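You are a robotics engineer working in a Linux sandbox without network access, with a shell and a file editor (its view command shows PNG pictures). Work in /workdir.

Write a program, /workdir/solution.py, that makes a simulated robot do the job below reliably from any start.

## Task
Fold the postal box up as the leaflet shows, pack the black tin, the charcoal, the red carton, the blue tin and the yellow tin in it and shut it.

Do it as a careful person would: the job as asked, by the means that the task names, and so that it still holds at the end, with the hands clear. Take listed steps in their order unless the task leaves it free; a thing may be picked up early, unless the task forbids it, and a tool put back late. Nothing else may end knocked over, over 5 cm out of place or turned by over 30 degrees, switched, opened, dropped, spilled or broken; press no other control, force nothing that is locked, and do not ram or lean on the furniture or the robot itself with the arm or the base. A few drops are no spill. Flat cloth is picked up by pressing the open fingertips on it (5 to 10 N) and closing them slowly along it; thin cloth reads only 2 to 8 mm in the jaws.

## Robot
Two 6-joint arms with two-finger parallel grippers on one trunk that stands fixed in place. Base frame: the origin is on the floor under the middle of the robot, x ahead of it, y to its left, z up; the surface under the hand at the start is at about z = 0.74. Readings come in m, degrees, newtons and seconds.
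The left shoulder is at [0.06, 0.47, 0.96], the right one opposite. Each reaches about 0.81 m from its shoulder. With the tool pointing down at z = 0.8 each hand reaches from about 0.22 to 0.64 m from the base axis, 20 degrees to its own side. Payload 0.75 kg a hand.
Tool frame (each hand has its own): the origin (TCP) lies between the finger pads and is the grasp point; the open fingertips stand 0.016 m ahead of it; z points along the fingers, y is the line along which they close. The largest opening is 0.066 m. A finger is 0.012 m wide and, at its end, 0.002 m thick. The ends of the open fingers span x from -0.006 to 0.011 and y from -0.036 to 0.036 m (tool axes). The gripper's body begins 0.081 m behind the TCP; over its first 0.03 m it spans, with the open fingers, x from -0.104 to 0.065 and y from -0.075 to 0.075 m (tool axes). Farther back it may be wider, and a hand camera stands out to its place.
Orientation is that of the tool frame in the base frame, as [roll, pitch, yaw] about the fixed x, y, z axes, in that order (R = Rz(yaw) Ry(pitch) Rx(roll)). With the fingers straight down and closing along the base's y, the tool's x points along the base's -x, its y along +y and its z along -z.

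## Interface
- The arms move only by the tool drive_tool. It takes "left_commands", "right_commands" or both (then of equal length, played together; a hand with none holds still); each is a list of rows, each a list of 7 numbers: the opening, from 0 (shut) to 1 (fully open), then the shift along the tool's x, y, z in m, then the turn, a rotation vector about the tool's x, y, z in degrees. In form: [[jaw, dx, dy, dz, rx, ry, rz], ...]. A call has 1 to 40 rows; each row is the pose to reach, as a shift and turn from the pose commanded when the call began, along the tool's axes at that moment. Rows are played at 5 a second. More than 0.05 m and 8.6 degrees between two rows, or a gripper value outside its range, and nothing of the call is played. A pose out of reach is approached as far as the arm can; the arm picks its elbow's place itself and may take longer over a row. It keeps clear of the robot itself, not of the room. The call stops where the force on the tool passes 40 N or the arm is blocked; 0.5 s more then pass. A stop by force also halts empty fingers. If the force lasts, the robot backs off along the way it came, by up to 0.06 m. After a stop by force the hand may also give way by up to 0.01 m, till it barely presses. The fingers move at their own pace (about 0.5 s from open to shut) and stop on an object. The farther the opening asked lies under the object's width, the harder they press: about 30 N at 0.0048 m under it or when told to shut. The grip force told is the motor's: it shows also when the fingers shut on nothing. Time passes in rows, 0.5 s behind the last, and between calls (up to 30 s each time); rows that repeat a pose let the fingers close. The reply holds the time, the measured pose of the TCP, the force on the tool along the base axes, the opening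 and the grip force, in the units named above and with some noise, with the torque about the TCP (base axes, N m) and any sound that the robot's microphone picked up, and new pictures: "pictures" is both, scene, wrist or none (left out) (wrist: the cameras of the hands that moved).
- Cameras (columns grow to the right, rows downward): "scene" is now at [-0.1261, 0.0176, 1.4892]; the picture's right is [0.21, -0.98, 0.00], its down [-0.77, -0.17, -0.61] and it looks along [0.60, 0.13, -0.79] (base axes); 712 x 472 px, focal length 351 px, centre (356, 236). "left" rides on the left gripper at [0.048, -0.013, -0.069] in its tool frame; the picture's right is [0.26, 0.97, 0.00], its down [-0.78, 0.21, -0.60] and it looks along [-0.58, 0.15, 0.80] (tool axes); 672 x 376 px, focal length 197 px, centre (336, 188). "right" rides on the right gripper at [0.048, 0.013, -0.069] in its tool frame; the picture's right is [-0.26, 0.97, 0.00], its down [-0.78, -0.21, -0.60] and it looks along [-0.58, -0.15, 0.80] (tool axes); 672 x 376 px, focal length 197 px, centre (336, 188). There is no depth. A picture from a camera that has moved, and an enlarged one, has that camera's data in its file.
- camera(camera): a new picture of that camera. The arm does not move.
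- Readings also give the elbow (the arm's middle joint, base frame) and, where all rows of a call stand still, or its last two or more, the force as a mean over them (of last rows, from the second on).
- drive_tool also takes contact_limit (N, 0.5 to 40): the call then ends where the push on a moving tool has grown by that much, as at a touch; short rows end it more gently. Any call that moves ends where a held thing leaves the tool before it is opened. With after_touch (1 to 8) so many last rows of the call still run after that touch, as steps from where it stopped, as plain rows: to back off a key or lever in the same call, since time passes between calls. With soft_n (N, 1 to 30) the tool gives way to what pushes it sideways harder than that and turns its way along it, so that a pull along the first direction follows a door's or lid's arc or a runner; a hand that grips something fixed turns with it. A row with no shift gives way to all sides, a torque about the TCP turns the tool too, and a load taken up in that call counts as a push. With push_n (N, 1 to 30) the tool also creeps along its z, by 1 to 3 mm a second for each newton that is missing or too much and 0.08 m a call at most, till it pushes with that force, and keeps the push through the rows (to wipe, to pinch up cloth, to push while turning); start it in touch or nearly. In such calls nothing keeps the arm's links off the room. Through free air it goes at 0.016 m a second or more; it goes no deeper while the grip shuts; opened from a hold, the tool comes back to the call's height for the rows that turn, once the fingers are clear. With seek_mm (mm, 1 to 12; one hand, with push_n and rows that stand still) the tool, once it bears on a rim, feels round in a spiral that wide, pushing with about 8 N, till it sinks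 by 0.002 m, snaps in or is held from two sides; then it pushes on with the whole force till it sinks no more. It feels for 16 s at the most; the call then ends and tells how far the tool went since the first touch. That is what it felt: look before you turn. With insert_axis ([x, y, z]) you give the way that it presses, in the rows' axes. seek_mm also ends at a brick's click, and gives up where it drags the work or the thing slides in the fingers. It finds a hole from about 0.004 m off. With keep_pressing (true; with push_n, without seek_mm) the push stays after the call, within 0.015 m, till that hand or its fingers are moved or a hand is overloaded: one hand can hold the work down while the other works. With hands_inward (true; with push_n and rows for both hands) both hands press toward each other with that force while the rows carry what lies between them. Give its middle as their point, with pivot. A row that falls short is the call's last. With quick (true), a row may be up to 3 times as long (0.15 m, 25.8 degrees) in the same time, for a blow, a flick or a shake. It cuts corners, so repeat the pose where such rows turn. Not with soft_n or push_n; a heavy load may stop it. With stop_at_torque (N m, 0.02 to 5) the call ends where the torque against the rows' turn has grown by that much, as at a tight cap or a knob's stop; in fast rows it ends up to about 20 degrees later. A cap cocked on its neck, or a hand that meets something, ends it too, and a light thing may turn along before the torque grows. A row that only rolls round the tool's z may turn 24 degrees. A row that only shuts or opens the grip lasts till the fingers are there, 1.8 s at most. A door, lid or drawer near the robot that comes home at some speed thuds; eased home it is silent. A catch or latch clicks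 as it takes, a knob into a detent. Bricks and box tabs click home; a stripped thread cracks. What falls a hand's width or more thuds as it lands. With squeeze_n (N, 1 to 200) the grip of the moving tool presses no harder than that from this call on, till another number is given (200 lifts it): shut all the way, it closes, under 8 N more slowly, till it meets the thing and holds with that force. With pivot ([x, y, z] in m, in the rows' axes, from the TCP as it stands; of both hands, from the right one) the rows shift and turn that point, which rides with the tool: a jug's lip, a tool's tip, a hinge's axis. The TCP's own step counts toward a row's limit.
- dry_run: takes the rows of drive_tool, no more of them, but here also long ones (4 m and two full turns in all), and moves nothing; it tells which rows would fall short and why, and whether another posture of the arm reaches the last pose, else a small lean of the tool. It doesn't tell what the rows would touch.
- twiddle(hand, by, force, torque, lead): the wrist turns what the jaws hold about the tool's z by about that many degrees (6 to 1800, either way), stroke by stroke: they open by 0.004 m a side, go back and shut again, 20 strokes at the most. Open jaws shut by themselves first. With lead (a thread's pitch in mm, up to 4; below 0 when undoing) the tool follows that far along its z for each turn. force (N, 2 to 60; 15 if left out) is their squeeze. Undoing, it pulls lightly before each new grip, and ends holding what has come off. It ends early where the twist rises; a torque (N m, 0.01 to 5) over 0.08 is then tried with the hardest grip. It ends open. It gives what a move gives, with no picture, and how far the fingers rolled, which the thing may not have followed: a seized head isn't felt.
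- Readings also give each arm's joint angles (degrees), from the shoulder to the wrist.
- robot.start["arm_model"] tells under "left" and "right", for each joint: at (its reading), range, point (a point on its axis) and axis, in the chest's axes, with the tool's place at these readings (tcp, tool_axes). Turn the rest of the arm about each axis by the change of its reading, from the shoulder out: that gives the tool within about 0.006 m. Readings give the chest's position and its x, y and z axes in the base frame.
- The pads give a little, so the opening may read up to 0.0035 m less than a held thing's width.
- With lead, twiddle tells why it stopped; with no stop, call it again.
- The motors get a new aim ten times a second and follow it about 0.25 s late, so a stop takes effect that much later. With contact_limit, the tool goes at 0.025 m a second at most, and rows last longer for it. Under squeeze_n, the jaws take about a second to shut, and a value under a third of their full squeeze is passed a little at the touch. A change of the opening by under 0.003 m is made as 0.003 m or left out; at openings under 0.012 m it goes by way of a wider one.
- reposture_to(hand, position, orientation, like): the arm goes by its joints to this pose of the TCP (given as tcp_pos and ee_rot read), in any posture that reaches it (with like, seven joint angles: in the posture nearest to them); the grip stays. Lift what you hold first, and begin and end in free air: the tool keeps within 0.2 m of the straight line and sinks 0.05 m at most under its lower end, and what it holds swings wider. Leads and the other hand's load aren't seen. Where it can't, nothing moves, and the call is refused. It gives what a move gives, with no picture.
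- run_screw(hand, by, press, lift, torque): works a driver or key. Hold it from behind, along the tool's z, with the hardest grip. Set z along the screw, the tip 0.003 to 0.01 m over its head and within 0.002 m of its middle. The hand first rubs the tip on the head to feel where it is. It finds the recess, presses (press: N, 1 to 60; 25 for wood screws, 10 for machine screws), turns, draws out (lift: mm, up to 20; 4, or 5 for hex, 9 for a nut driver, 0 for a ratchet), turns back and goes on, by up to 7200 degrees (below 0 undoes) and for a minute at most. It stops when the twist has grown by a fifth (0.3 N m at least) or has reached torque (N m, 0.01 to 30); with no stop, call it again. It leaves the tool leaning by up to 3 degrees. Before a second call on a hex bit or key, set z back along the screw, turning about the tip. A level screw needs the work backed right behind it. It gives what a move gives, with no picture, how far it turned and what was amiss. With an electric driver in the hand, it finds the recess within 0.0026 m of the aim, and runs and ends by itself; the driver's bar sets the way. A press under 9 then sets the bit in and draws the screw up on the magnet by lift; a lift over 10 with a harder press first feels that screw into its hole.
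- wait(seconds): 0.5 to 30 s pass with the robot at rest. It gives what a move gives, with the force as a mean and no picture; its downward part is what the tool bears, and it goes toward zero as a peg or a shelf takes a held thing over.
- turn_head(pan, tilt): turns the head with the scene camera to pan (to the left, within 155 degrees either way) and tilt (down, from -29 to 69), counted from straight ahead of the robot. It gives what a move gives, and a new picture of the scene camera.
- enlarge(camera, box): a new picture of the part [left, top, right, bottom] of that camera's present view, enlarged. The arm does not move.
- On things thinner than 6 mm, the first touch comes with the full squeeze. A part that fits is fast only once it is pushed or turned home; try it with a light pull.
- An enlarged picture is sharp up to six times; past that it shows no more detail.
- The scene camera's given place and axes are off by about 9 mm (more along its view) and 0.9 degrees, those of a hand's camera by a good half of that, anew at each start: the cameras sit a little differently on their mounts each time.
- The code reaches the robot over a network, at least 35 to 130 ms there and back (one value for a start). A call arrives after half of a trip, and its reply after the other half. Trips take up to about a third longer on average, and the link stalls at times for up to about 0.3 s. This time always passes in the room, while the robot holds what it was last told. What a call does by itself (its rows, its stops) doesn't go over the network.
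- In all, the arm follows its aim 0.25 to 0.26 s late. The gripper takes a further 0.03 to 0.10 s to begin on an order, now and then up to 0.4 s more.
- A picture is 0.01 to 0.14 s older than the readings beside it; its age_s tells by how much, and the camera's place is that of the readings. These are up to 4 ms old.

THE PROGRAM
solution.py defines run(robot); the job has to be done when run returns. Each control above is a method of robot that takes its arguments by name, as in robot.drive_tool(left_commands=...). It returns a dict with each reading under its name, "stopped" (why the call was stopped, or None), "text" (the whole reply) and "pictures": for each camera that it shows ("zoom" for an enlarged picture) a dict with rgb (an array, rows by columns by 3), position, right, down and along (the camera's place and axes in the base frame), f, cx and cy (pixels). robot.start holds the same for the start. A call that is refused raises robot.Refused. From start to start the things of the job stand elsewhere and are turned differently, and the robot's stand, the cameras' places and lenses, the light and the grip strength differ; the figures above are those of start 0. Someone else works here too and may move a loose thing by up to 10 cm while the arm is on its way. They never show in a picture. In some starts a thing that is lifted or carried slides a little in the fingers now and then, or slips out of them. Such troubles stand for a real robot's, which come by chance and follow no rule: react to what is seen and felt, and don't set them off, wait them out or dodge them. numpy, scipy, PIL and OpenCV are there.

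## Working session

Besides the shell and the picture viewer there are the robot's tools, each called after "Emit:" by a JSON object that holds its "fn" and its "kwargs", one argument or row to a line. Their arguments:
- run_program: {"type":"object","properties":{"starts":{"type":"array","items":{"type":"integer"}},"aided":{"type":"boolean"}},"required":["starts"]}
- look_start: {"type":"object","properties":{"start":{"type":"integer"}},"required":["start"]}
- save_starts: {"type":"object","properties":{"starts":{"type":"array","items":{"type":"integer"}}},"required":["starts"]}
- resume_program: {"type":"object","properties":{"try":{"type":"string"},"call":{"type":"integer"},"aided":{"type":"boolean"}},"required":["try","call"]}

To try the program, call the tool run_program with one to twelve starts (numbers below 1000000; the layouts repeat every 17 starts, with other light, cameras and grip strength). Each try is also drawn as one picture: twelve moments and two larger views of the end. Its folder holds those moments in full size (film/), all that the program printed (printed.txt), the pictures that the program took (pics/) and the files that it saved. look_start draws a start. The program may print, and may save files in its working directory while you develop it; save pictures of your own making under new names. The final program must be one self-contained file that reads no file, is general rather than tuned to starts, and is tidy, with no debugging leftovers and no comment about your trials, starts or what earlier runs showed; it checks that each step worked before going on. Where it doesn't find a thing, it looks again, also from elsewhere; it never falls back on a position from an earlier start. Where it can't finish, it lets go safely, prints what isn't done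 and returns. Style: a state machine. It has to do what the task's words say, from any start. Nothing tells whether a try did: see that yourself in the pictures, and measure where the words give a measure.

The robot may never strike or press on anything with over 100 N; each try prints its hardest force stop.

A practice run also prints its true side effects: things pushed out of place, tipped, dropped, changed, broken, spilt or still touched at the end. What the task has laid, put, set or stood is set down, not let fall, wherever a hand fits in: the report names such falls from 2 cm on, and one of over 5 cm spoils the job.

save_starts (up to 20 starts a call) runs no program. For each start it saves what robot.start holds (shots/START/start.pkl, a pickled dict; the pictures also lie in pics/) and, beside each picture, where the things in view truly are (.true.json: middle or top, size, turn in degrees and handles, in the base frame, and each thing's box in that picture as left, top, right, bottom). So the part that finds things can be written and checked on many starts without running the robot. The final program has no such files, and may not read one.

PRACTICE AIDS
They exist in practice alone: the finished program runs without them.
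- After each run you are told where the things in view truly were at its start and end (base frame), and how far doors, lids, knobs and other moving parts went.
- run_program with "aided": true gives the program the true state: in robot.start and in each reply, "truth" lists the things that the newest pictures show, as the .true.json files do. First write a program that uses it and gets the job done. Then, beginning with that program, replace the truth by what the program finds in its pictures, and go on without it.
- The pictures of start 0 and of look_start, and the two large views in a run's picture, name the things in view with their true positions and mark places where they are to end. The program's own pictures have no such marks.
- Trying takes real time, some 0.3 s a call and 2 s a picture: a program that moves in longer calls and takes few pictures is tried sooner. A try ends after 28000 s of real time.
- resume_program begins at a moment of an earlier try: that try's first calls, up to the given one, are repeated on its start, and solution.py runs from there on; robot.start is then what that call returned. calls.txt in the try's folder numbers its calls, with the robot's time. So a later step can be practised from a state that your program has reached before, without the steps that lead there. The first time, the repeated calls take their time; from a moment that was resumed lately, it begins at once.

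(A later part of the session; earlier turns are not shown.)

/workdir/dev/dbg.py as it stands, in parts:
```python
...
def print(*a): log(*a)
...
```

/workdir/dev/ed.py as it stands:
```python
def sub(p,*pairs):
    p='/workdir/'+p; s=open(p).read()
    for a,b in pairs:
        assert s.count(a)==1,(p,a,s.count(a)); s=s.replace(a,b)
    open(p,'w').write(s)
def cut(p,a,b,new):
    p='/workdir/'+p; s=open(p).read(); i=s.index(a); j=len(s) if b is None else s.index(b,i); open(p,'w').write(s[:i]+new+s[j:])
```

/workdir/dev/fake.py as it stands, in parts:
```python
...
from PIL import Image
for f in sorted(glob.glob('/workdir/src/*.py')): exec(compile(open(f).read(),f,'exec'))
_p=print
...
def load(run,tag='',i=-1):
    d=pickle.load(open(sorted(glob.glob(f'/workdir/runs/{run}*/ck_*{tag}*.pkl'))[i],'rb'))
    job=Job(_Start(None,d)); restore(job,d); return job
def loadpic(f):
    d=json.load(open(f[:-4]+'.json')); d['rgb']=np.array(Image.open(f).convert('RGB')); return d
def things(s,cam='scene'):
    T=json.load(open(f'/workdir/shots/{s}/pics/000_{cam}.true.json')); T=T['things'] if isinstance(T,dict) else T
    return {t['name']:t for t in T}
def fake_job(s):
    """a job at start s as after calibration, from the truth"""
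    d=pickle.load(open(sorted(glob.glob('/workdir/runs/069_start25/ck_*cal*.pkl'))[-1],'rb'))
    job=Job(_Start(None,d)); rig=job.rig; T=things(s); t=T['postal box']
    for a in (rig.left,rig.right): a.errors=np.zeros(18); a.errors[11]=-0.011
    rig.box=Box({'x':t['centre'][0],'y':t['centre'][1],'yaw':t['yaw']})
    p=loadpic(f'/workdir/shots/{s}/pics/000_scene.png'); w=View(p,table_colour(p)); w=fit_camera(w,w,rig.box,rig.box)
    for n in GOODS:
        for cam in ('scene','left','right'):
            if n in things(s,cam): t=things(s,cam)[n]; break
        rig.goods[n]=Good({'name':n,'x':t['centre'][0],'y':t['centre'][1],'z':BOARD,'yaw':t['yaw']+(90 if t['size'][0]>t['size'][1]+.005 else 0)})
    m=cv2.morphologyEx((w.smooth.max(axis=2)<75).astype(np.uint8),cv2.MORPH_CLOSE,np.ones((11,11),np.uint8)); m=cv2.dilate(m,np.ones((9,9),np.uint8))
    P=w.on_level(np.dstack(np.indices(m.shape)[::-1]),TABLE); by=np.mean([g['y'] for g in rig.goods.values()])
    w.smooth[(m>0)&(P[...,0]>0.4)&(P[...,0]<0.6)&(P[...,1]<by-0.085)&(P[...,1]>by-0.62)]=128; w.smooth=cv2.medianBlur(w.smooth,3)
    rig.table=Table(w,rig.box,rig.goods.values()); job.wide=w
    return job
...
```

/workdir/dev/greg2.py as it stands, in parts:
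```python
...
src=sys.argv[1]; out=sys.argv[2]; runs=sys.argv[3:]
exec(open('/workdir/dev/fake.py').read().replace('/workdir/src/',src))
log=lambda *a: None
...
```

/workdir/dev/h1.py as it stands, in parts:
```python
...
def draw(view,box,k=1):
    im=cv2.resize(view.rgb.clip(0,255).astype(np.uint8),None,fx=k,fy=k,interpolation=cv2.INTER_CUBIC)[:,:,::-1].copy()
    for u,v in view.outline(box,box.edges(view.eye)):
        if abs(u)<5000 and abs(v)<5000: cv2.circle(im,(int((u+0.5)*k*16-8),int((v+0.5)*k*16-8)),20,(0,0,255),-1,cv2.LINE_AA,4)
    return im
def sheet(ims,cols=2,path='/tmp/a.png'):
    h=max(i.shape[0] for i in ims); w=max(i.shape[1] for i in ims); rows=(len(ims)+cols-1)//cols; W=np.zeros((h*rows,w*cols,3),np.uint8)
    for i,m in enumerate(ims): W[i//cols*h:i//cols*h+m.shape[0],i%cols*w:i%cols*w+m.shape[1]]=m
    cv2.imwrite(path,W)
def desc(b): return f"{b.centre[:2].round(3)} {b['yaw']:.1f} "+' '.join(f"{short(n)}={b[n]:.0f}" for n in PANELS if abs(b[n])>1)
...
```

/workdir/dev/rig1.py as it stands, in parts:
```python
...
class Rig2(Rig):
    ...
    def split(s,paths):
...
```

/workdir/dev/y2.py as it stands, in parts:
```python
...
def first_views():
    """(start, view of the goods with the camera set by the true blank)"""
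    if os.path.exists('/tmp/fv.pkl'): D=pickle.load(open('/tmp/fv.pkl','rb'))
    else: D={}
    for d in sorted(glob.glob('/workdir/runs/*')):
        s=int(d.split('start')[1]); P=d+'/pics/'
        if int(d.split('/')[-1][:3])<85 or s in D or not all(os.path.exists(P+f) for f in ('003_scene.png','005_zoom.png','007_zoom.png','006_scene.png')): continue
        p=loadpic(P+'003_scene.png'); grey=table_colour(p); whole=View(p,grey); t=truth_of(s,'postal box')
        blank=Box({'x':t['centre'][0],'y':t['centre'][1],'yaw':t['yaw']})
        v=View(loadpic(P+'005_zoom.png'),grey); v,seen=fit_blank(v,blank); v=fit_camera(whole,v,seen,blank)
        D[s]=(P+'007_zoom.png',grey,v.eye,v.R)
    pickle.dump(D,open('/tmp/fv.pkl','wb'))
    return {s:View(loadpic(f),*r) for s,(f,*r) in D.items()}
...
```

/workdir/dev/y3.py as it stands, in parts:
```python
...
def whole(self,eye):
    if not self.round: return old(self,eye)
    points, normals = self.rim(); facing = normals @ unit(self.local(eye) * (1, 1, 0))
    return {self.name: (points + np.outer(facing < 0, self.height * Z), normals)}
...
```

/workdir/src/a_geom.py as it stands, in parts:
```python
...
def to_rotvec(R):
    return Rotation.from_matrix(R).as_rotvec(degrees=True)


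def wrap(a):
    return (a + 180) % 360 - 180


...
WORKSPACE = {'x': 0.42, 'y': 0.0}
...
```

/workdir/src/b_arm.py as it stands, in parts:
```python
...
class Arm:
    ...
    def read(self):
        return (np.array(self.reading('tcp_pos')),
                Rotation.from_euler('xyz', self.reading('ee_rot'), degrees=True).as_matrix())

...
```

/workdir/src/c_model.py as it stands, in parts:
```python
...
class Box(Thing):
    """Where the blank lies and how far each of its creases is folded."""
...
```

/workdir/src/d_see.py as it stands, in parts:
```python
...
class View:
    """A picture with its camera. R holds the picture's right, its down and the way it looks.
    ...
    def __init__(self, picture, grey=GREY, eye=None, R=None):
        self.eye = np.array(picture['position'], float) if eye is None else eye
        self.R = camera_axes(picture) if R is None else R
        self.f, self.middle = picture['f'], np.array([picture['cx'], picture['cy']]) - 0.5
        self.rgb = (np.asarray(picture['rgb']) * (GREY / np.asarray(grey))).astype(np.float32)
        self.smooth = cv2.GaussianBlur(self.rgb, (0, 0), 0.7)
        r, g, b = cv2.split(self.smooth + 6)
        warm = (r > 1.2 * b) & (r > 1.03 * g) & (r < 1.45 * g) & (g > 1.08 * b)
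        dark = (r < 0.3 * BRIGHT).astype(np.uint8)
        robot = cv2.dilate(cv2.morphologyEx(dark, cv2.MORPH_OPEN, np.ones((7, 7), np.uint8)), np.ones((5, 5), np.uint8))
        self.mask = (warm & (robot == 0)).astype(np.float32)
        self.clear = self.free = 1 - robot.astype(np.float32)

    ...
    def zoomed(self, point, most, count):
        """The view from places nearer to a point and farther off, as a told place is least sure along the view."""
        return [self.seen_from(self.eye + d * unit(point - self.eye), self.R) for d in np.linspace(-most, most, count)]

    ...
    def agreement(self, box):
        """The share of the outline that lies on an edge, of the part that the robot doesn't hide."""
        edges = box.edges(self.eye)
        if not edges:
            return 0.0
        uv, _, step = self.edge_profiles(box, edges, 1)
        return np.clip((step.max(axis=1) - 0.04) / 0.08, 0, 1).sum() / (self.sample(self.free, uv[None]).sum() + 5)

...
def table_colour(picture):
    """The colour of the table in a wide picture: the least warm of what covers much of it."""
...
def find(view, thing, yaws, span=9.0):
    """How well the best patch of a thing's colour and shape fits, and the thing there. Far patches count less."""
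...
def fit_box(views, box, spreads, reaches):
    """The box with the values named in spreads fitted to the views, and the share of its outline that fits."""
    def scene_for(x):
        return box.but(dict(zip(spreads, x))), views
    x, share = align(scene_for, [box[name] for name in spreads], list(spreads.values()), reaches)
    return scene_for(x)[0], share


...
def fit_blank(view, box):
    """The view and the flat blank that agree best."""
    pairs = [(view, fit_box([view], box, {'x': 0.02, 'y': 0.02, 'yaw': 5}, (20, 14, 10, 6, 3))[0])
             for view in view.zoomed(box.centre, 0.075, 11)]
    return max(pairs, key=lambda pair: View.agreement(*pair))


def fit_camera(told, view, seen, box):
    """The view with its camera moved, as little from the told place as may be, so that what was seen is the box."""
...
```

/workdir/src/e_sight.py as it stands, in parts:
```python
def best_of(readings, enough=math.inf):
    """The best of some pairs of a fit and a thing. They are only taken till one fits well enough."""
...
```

View /tmp/a.png

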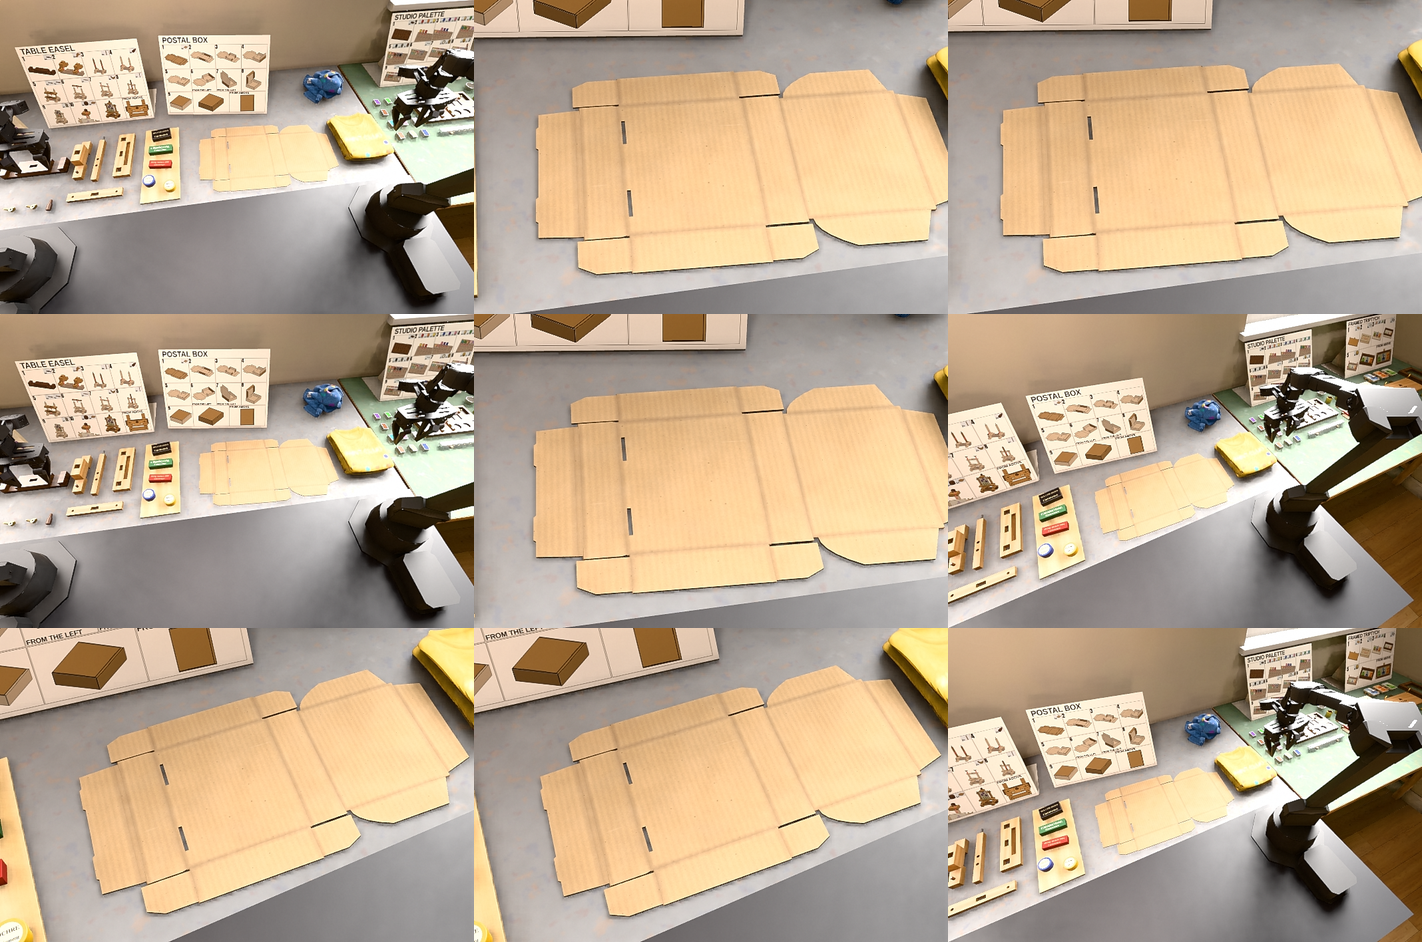

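```bash
cd /workdir && cat > dev/b1.py <<'EOF'
exec(open('/workdir/dev/h1.py').read())
P='/workdir/runs/104_start205/pics/'; ims=[]
truth=Box({'x':0.39,'y':-0.136,'yaw':177})
for a,b in (('003','004'),('008','009'),('013','014')):
    p=loadpic(P+a+'_scene.png'); grey=table_colour(p); whole=View(p,grey); flat=Box({**WORKSPACE,'yaw':0})
    R=[find(view, flat, range(0, 360, 4)) for view in whole.zoomed(flat.centre, 0.04, 3)]
    print(grey,[(round(s,2),desc(x)) for s,x in R])
    score,box=best_of(R); v=View(loadpic(P+b+'_zoom.png'),grey)
    for w in v.zoomed(box.centre,0.075,11):
        f=fit_box([w], box, {'x': 0.02, 'y': 0.02, 'yaw': 5}, (20, 14, 10, 6, 3))[0]; print('-',round(w.agreement(f),2),desc(f))
    w,seen=fit_blank(v,box); c=fit_camera(whole,w,seen,seen); print(c.agreement(seen),c.eye-whole.eye,to_rotvec(c.R@whole.R.T))
    m=draw(whole,box); m[whole.mask>0]//=2
    ims+=[m,draw(c,seen)]
sheet(ims,2)
EOF
python3 dev/b1.py | grep -v "^ "
```

```text
[215.709 206.912 200.561] [(0.72, '[ 0.404 -0.096] 188.0 '), (0.7, '[ 0.396 -0.124] 180.0 '), (0.68, '[ 0.392 -0.116] 176.0 ')]
- 0.11 [ 0.4   -0.095] 187.3 
- 0.11 [ 0.401 -0.099] 186.8 
- 0.12 [ 0.399 -0.101] 186.7 
- 0.14 [ 0.399 -0.102] 186.0 
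- 0.13 [ 0.4 -0.1] 185.4 
- 0.14 [ 0.4   -0.094] 185.3 
- 0.11 [ 0.4   -0.088] 184.6 
- 0.09 [ 0.405 -0.092] 186.8 
- 0.09 [ 0.411 -0.102] 189.8 
- 0.1 [ 0.412 -0.107] 189.2 
- 0.07 [ 0.411 -0.099] 188.4 
0.1407675 [-0.011  0.003  0.015] [-0.185  0.046  0.227]
[216.382 208.15  201.555] [(0.74, '[ 0.404 -0.096] 188.0 '), (0.72, '[ 0.396 -0.12 ] 180.0 '), (0.7, '[ 0.392 -0.112] 176.0 ')]
- 0.14 [ 0.402 -0.109] 186.8 
- 0.15 [ 0.402 -0.11 ] 186.4 
- 0.13 [ 0.4   -0.099] 186.5 
- 0.15 [ 0.4   -0.099] 186.0 
- 0.14 [ 0.4   -0.103] 185.3 
- 0.13 [ 0.403 -0.103] 186.2 
- 0.12 [ 0.401 -0.085] 184.7 
- 0.13 [ 0.411 -0.102] 189.2 
- 0.11 [ 0.411 -0.104] 189.3 
- 0.1 [ 0.412 -0.104] 188.9 
- 0.06 [ 0.409 -0.095] 189.9 
0.14230515 [-0.007  0.004  0.009] [-0.206 -0.007  0.413]
[216.303 207.208 200.823] [(0.72, '[ 0.404 -0.108] 188.0 '), (0.69, '[ 0.396 -0.128] 180.0 '), (0.66, '[ 0.388 -0.12 ] 176.0 ')]
- 0.14 [ 0.4   -0.118] 186.8 
- 0.14 [ 0.399 -0.118] 186.4 
- 0.12 [ 0.399 -0.113] 186.0 
- 0.14 [ 0.399 -0.109] 185.3 
- 0.15 [ 0.397 -0.111] 185.3 
- 0.13 [ 0.4  -0.11] 186.3 
- 0.11 [ 0.406 -0.109] 188.3 
- 0.12 [ 0.408 -0.11 ] 189.5 
- 0.14 [ 0.41  -0.119] 189.6 
- 0.1 [ 0.41  -0.111] 188.9 
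- 0.08 [ 0.41  -0.107] 187.3 
0.15874332 [-0.003  0.002  0.003] [-0.126  0.015  0.077]
```

View /tmp/a.png

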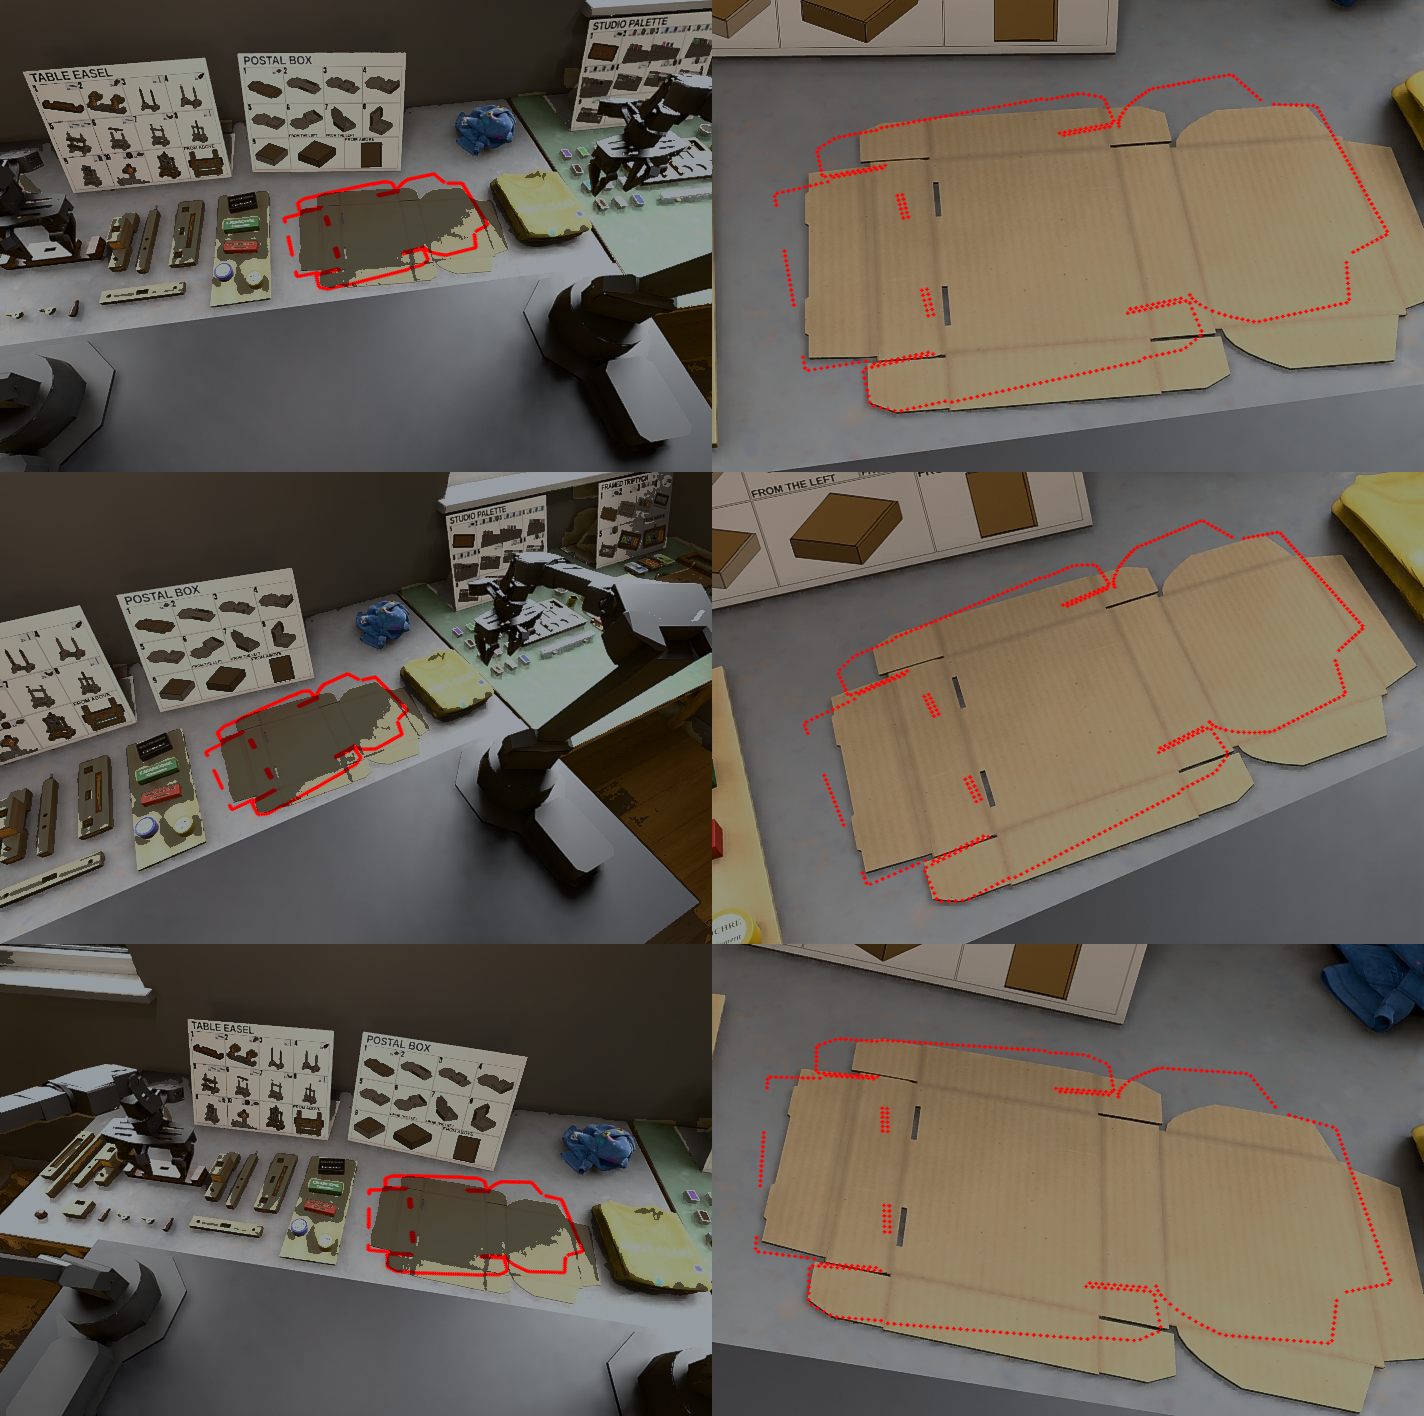

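```bash
cd /workdir && cat > /tmp/e3.py <<'EOF'
exec(open('/workdir/dev/ed.py').read())
sub('src/d_see.py',
('''        warm = (r > 1.2 * b) & (r > 1.03 * g) & (r < 1.45 * g) & (g > 1.08 * b)
''','''        overexposed = np.asarray(picture['rgb'])[..., 0] > 245
        warm = ((r > 1.2 * b) & (r > 1.03 * g) | overexposed) & (r < 1.45 * g) & (g > 1.08 * b)
'''))
EOF
python3 /tmp/e3.py; cat > dev/b2.py <<'EOF'
import sys
src=sys.argv[1]
exec(open('/workdir/dev/fake.py').read().replace('/workdir/src/',src))
res={}
for d in sorted(glob.glob('/workdir/runs/*')):
    s=int(d.split('start')[1]); f=d+'/pics/003_scene.png'
    if int(d.split('/')[-1][:3])<85 or s in res or not glob.glob(f): continue
    p=loadpic(f); grey=table_colour(p); whole=View(p,grey); flat=Box({**WORKSPACE,'yaw':0})
    t=things(s%17)['postal box']
    R=[find(view, flat, range(0, 360, 4)) for view in whole.zoomed(flat.centre, 0.04, 3)]
    score,box=best_of(R); res[s]=(score,*(1000*(box.centre[:2]-t['centre'][:2])),wrap(box['yaw']-t['yaw']),grey[0])
pickle.dump(res,open(sys.argv[2],'wb'))
EOF
python3 dev/b2.py /workdir/bak/src_104/ /tmp/old.pkl & python3 dev/b2.py /workdir/src/ /tmp/new.pkl; wait
python3 - <<'EOF'
import pickle,numpy as np
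np.set_printoptions(precision=2,suppress=True)
a=pickle.load(open('/tmp/old.pkl','rb')); b=pickle.load(open('/tmp/new.pkl','rb')); print(len(a))
for s in a:
    if np.abs(np.subtract(a[s],b[s])).max()>0.005 or abs(b[s][3])>4 or b[s][0]<0.7: print(s,np.array(a[s]),np.array(b[s]))
print(np.sort([v[4] for v in a.values()]).round())
EOF
```

```text
76
40 [  0.9   -9.     2.     2.   180.13] [  0.89  -9.     2.     2.   180.13]
112 [  0.93   4.     3.     0.   154.5 ] [  0.95   4.     3.     0.   154.5 ]
205 [  0.72  14.    40.    11.   215.71] [  0.9    2.    20.    -1.   215.71]
212 [  0.89  -3.    -2.     2.   222.22] [  0.92  -7.    14.    -2.   222.22]
[112. 112. 117. 118. 121. 124. 125. 127. 131. 134. 134. 136. 139. 139.
 140. 141. 141. 142. 142. 144. 146. 147. 147. 148. 149. 150. 150. 151.
 152. 152. 153. 154. 154. 154. 155. 157. 158. 158. 159. 160. 161. 161.
 162. 163. 163. 164. 164. 164. 165. 166. 168. 169. 169. 171. 171. 172.
 172. 173. 174. 179. 179. 180. 180. 180. 181. 191. 191. 192. 195. 197.
 200. 202. 211. 211. 216. 222.]
```

```bash
cd /workdir && cat src/b_arm.py; cat runs/104_start206/printed.txt
```

```text
# -------------------------------------------------------------------- arms

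class Setback(Exception):
    """A step went wrong; the hands have to get clear and the step be tried again."""


# A waypoint: tool position and axes, opening to ask for, the wrench the tool is to exert,
# and whether it is meant to go in among the things on the table.
Way = namedtuple('Way', 'p R opening wrench picking', defaults=[False])
NO_WRENCH = np.zeros(6)
FLIPS = np.eye(3), turn(Z, 180)


def tool_axes(across, lean=0.0, pitch=0.0):
    """Fingers down and closing along `across`; the tips lean that way and pitch to its left."""
    y = unit(across)
    R = np.column_stack([np.cross(y, -Z), y, -Z])
    return turn(np.cross(y, Z), lean) @ turn(y, pitch) @ R


def tip_way(point, R, opening, finger=0, force=None, ask=None):
    """Waypoint with the tip of one finger (-1 or 1 along the tool's y; 0: between them) at a point."""
    offset = R @ (TIP + Y * finger * opening / 2)
    wrench = NO_WRENCH if force is None else np.r_[force, np.cross(offset, force)]
    return Way(np.asarray(point, float) - offset, R, opening if ask is None else ask, wrench)


def outward(hand, p):
    return unit((p - SHOULDER[hand]) * (1, 1, 0))


def camera_axes(picture):
    return np.column_stack([picture['right'], picture['down'], picture['along']])


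def shifted(way, d):
    return way._replace(p=way.p + d)


def between(a, b, n):
    """Waypoints at n even steps from one (left out) to another."""
    v = to_rotvec(a.R.T @ b.R)
    return [a._replace(p=a.p + t * (b.p - a.p), R=a.R @ from_rotvec(t * v), wrench=a.wrench + t * (b.wrench - a.wrench),
                       opening=a.opening + t * (b.opening - a.opening)) for t in np.arange(1, n + 1) / n]


class Arm:
    """One arm. Its soft joints trail their aim, so each aim is led by the expected lag.

    Waypoints are true poses; `errors` holds how the arm and its camera differ from their readings.
    They are given for a tool whose y axis may point either way along the closing line;
    `flip` tells which of the two the wrist really takes.
    """

    # Joint offsets (6), shift (3) and tilt (2) of the shoulder, stretch of the links, camera's turn (3) and shift (3).
    ERROR_SPREAD = np.array([0.6, 1, 1, 2, 3, 2, *[0.008] * 3, 0.4, 0.4, 0.012, *[0.4] * 3, *[0.006] * 3])

    def __init__(self, rig, hand):
        self.rig, self.hand = rig, hand
        self.errors = np.zeros(len(self.ERROR_SPREAD))
        self.flip, self.grey = np.eye(3), GREY
        self.aim = self.read()
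        self.load = np.zeros(6)
        self.way = Way(*self.aim, self.opening, NO_WRENCH)

    def reading(self, name):
        return self.rig.readings[self.hand + '_' + name]

    def read(self):
        return (np.array(self.reading('tcp_pos')),
                Rotation.from_euler('xyz', self.reading('ee_rot'), degrees=True).as_matrix())

    @property
    def other(self):
        return self.rig.left if self is self.rig.right else self.rig.right

    @property
    def opening(self):
        return self.reading('width')

    @property
    def joints(self):
        return inverse(self.hand, *self.read(), np.delete(self.reading('joint angles'), 2))

    def pose_at(self, q, errors=None):
        """Where the tool truly is when the joints read q."""
        e = self.errors if errors is None else errors
        p, R = forward(self.hand, q + e[:6])
        shoulder, tilt = SHOULDER[self.hand], turn(X, e[9]) @ turn(Y, e[10])
        wrist = shoulder + e[6:9] + tilt @ (p - R[:, 2] * HAND - shoulder) * (1 + e[11])
        return wrist + tilt @ R[:, 2] * HAND, tilt @ R

    def joints_for(self, way, near=None, flip=None):
        """What the joints read when the tool is truly at the waypoint."""
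        e, R = self.errors, way.R @ (self.flip if flip is None else flip)
        shoulder, tilt = SHOULDER[self.hand], turn(X, e[9]) @ turn(Y, e[10])
        wrist = way.p + way.R @ TIP - R @ (TIP + Z * HAND)
        wrist, R = shoulder + tilt.T @ (wrist - shoulder - e[6:9]) / (1 + e[11]), tilt.T @ R
        return inverse(self.hand, wrist + R[:, 2] * HAND, R, near) - e[:6]

    @property
    def here(self):
        """The measured pose as a waypoint."""
        p, R = self.pose_at(self.joints)
        return Way(p + R @ TIP - R @ self.flip @ TIP, R @ self.flip, self.way.opening, NO_WRENCH)

    def tip(self, finger=0):
        p, R = self.here[:2]
        return p + R @ (TIP + Y * finger * self.opening / 2)

    def camera_pose(self, q, picture, errors=None):
        """The true place and axes of the hand's camera for a picture that was taken at q."""
        e = self.errors if errors is None else errors
        (p0, R0), (p, R) = forward(self.hand, q), self.pose_at(q, e)
        return (p + R @ (R0.T @ (picture['position'] - p0) + e[15:18]),
                R @ turn(X, e[12]) @ turn(Y, e[13]) @ turn(Z, e[14]) @ R0.T @ camera_axes(picture))

    def load_of(self, q, way):
        """How far the joints have to be aimed beyond q for the tool to exert the waypoint's wrench."""
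        if not way.wrench.any():
            return np.zeros(6)
        return np.degrees(jacobian(self.hand, q).T @ way.wrench / JOINT_STIFFNESS)

    def strain(self, ways, flip, beside=None):
        """How near the waypoints come to the arm's limits, a straight wrist, the robot, the table and the other arm.

        Over 0 is too near. `beside` holds the other arm's body if that will not stay where it is now.
        """
        worst, q = -1e3, None
        beside = self.other.body(self.other.joints) if beside is None else beside
        for way in ways:
            last, q = q, self.joints_for(way, None, flip)
            last = q if last is None else last
            worst = max(worst, (JOINT_RANGE[:, 0] - q).max(), (q - JOINT_RANGE[:, 1]).max(),
                        np.abs(q - last)[[3, 5]].max() - 190, STRAIGHT_WRIST - least_bend(last, q))
            if worst > 0:
                break
            aim = q + self.load_of(q, way)
            p, R = forward(self.hand, q)
            x, _, z = (p + HAND_POINTS @ R.T).T
            crowding = max(np.minimum(PLATE_EDGE - x, PLATE_TOP - z).max(), -self.rig.leeway(way, flip),
                           APART - cdist(self.body(q), beside).min())
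            worst = max(worst, (JOINT_RANGE[:, 0] - aim).max(), (aim - JOINT_RANGE[:, 1]).max(), crowding * 1000)
            if worst > 0:
                break
        return worst

    def best_flip(self, ways, camera=None, beside=None):
        """The way round of the wrist for these waypoints; camera is the side for the hand's camera."""
        def cost(flip):
            side = 0 if camera is None else -25 * np.sign((ways[0].R @ flip)[:, 0] @ camera)
            roll = max(abs(self.joints_for(w, None, flip)[5]) for w in ways)
            return 1000 * (self.strain(ways, flip, beside) > 0) + 4 * side + roll
        return min(FLIPS, key=cost)

    def can(self, ways, beside=None):
        return any(self.strain(ways, flip, beside) <= 0 for flip in FLIPS)

    def first_that_fits(self, ways_for, options, beside=None):
        """The first of the options whose waypoints lie within the arm's reach."""
        for option in options:
            if self.can(ways_for(option), beside):
                return option
        raise Setback(f'out of the {self.hand} arm\'s reach')

    def body_along(self, ways, flip):
        return np.vstack([self.body(self.joints_for(way, None, flip)) for way in ways])

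    def body(self, q):
        """Points on the hand and the forearm."""
        p, R = self.pose_at(q)
        m = MIRROR[self.hand]
        elbow = SHOULDER[self.hand] + turn(Z, m * q[0]) @ turn(Y, q[1]) @ UPPER_ARM
        return np.vstack([p + HAND_POINTS @ R.T, np.linspace(p - HAND * R[:, 2], elbow, 8)])

    def clearance(self, q0, q1):
        """The least room that the hand has on the joints' straight way between two postures."""
        swept = np.vstack([self.body(q) for q in np.linspace(q0, q1, 14)])
        return min(self.rig.room(swept).min(), cdist(swept, self.other.body(self.other.joints)).min() - APART)

    def route(self, q0, q1):
        """Postures that lead from one to another, by way of higher ones where that gives more room."""
        def raised(q, h):
            p, R = self.pose_at(q)
            return self.joints_for(Way(p + h * (Z - 0.3 * outward(self.hand, p)), R, 0, NO_WRENCH), q, np.eye(3))

        def room(route):
            within = all(((JOINT_RANGE[:, 0] < q) & (q < JOINT_RANGE[:, 1])).all() for q in route[:-1])
            return min(0.02, *(self.clearance(a, b) for a, b in zip([q0] + route, route))) if within else -1

        routes = [[q1]] + [r for h in (0.06, 0.12, 0.18) for r in
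                           ([raised(q0, h), q1], [raised(q1, h), q1], [raised(q0, h), raised(q1, h), q1])]
        enough = min(0.02, self.clearance(q0, q0), self.clearance(q1, q1)) - 0.002
        return next((r for r in routes if room(r) >= enough), None) or max(routes, key=room)

    def reposture(self, q, halvings=3):
        p, R = forward(self.hand, q)
        try:
            self.rig.call('reposture_to', hand=self.hand, position=p.tolist(), like=np.insert(q, 2, 0).tolist(),
                          orientation=Rotation.from_matrix(R).as_euler('xyz', degrees=True).tolist())
            self.aim = p, R
        except Setback:
            if not halvings:
                raise
            self.reposture((self.joints + q) / 2, halvings - 1)
            self.reposture(q, halvings - 1)

    def jump(self, way, then=(), camera=None, flip=None):
        """Go by the joints to a waypoint in free air, in a planned posture or one that suits the waypoints after it."""
        if flip is None:
            flip = self.best_flip([way, *then], camera)
            if self.strain([way, *then], flip) > 0:
                raise Setback(f'out of the {self.hand} arm\'s reach')
        for q in self.route(self.joints, self.joints_for(way, None, flip)):
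            self.reposture(q)
        self.flip, self.load = flip, np.zeros(6)
        self.rig.trail = [paths for paths in self.rig.trail if self not in paths]
        self.way = way._replace(opening=self.way.opening, wrench=NO_WRENCH)

    def park(self):
        """Go to where the arm hides nothing from the head's camera."""
        way = tip_way(PARKING[self.hand], tool_axes(Y), OPEN)
        if np.linalg.norm(self.way.p - way.p) > 0.01:
            self.jump(way)

    def settle(self):
        """After a stop, take the pose that the arm has got to as its aim."""
        self.way, self.load = self.here, np.zeros(6)
        q = self.joints
        with suppress(Setback):
            self.reposture(q - joint_lag(self.hand, q)[0], 0)

    def let_go(self):
        """Set down what the fingers hold, open them and draw them back."""
        for move in (lambda: self.way.opening == 0 and self.opening > 0.014 and self.land(depth=0.1),
                     lambda: self.grip(min(OPEN, self.opening + 0.02), squeeze_n=200),
                     lambda: self.shift(0.04 * Z - 0.04 * self.way.R[:, 2])):
            with suppress(Setback):
                self.settle()
                move()

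    def path(self, ways, step=0.03, twist=6.5):
        """The waypoints with more put between them, one for each row."""
        out, a = [], self.way
        for b in ways:
            rows = max(1, np.linalg.norm(b.p - a.p) / step, np.linalg.norm(to_rotvec(a.R.T @ b.R)) / twist)
            out += between(a, b, math.ceil(rows))
            a = b
        return out

    def lead(self, path):
        """The aims that make the arm follow a path."""
        q = self.joints
        aim = inverse(self.hand, *self.aim, q) - self.load
        aims = []
        for way in path:
            goal = self.joints_for(way, q)
            sag, play = joint_lag(self.hand, goal)
            moving = np.clip(np.abs(goal - q) / 0.12, 0, 1)
            resting = np.clip(aim, goal - sag - play, goal - sag + play)
            aim = moving * (goal - sag + play * np.sign(goal - q)) + (1 - moving) * resting
            q = np.where(moving >= 1, goal, q)
            self.load = self.load_of(goal, way)
            aims.append((*forward(self.hand, aim + self.load), way.opening))
        self.way = path[-1]
        return aims

    def move(self, *ways, step=0.03, twist=6.5, **options):
        return self.rig.follow({self: self.path(ways, step, twist)}, **options)

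    def shift(self, d, **options):
        return self.move(shifted(self.way, d), **options)

    def grip(self, opening, rows=3, **options):
        return self.move(*[self.way._replace(opening=opening)] * rows, **options)

    def lower(self, way, **options):
        """Go down gently to a waypoint that should be free."""
        self.move(way, way, step=0.007, **options)
        if self.here.p[2] - way.p[2] > 0.0045:
            raise Setback(f'something is in the way under the {self.hand} hand')

    def land(self, finger=0, depth=0.03):
        """Lower the hand till a fingertip bears on something; returns where that tip is."""
        for _ in range(math.ceil(depth / 0.005)):
            before = self.tip(finger)[2]
            self.shift(-0.005 * Z, step=0.0025)
            if self.here.p[2] - self.way.p[2] > 0.003 and before - self.tip(finger)[2] < 0.0025:
                self.way = self.here
                return self.tip(finger)
        raise Setback('felt nothing under the finger')

    def press(self, force, finger=0):
        """Bear on the work with the fingertip where it stands."""
        way = tip_way(self.tip(finger), self.here.R, self.opening, finger, force, self.way.opening)
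        self.move(way._replace(wrench=way.wrench / 2), way)


class Rig:
    """The robot with its two arms and its latest readings."""

    def __init__(self, robot):
        self.robot, self.readings = robot, robot.start
        self.left, self.right = Arm(self, 'left'), Arm(self, 'right')
        self.box, self.table, self.goods = None, None, {}
        self.trail, self.clicks = [], 0

    def call(self, name, **arguments):
        try:
            reply = getattr(self.robot, name)(**arguments)
        except self.robot.Refused as refusal:
            raise Setback(f'{name} was refused: {refusal}')
        if 'left_tcp_pos' in reply:
            self.readings = reply
        self.clicks += sum(line.count('click') for line in reply['text'].splitlines() if 'heard' in line)
        self.note(name, reply)  # dev
        return reply

    def room(self, points):
        """How far each point is from the box, the things on the table and what stands behind them."""
        gap = points[:, 2] - TABLE - 0.03
        if self.table is not None:
            gap = np.minimum(gap, self.table.gap(points))
        return gap if self.box is None else np.minimum(gap, self.box.distance(points))

    def level_under(self, good):
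        """What a good at this place stands on: another good, the box's floor, the board or the table."""
        for other in self.goods.values():
            if other.name != good.name and self.box.holds(other) and other.distance(good(0, 0, 0.005)[None])[0] < 0.008:
                return other['z'] + other.height
        if self.box.holds(good):
            return TABLE + CARD
        return TABLE if self.table is not None and self.table.apart[Table.cells(good.centre)] > 0 else BOARD

    def covers(self, good):
        """Whether another good lies on this one."""
        return any(other['z'] > good['z'] + 0.015 and good.distance(other.centre[None])[0] < 0.008
                   for other in self.goods.values())

    def gap(self, points, picking=False):
        """The least room between these points and the things on the table, the box left out."""
        low = points[points[:, 2] < TABLE + 0.06]
        goods = [good for good in self.goods.values() if len(low) and not picking and not self.box.holds(good)]
        return min([self.table.gap(points, picking).min()] + [good.distance(low).min() - 0.005 for good in goods])

    def leeway(self, way, flip):
        """The least room between a hand and the table with its things. Low fingertips need the table under them."""
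        fingers = FINGERS - np.sign(FINGERS) * Y * (OPEN - way.opening) / 2
        points = way.p + np.vstack([HAND_BODY, fingers]) @ (way.R @ flip).T
        least = points[:len(HAND_CORNERS), 2].min() - TABLE - 0.004
        if self.table is None:
            return least
        tips = way.p + np.array([TIP + Y * side * way.opening / 2 for side in (-1, 1)]) @ way.R.T
        return min(least, self.gap(points, way.picking),
                   np.maximum(tips[:, 0] - self.table.edge - 0.008, tips[:, 2] - TABLE - 0.0035).min())

    def rows_for(self, paths):
        """The arms' aims for their paths, equal in number and no farther apart than rows may be."""
        n = max(len(path) for path in paths.values())
        aims = {arm: [arm.aim] + arm.lead(path + path[-1:] * (n - len(path))) for arm, path in paths.items()}
        rows = {arm: [] for arm in paths}
        for k in range(n):
            moves = {arm: (a[k + 1][0] - a[k][0], to_rotvec(a[k][1].T @ a[k + 1][1])) for arm, a in aims.items()}
            parts = max(1, *(math.ceil(max(np.linalg.norm(d) / 0.049, np.linalg.norm(v) / 8.4))
                             for d, v in moves.values()))
            for arm, (d, v) in moves.items():
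                p, R = aims[arm][k][:2]
                rows[arm] += [(p + d * i / parts, R @ from_rotvec(v * i / parts), aims[arm][k + 1][2])
                              for i in range(1, parts + 1)]
        return rows

    def follow(self, paths, carrying=False, **options):
        """Play the arms' paths together. Card that comes and goes between the fingers does not end them."""
        self.trail.append({arm: [arm.way, *path] for arm, path in paths.items()})
        rows, reply = self.rows_for(paths), None
        while any(rows.values()):
            commands = {}
            for arm, ahead in rows.items():
                p0, R0 = arm.aim
                commands[arm.hand + '_commands'] = [
                    [float(np.clip(w / OPEN, 0, 1)), *(R0.T @ (p - p0)).tolist(), *to_rotvec(R0.T @ R).tolist()]
                    for p, R, w in ahead[:40]]
            reply = self.call('drive_tool', **commands, **options)
            stop, played = reply['stopped'] or '', 40
            if stop and (carrying or 'left the tool' not in stop) or 'out of reach' in reply['text']:
                raise Setback(stop or 'a hand fell short of its path')
            if stop:
                played = int(re.search(r'row (\d+)', stop)[1])
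            for arm, ahead in rows.items():
                arm.aim = ahead[:played][-1][:2]
                if stop:
                    arm.reposture(inverse(arm.hand, *arm.aim, arm.joints), 0)
            rows = {arm: ahead[played:] for arm, ahead in rows.items()}
        return reply

    def back_out(self):
        """Take the hands back the way they came, which also sets down and lets go of what they hold."""
        trail, arms = self.trail, (self.left, self.right)
        for arm in arms:
            arm.settle()
        for paths in trail[-1:]:
            for arm, path in paths.items():
                del path[1 + min(range(len(path)), key=lambda k: np.linalg.norm(path[k].p - arm.way.p)):]
        try:
            for paths in trail[::-1]:
                backward = {arm: [way._replace(wrench=NO_WRENCH) for way in path[::-1]] for arm, path in paths.items()}
                self.follow(backward, squeeze_n=200)
        except Setback:
            for arm in arms:
                arm.let_go()
        self.trail = []
setback: reposture_to was refused: it found no way there; nothing moved
setback: something is in the way under the left hand
setback: something is in the way under the left hand
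```

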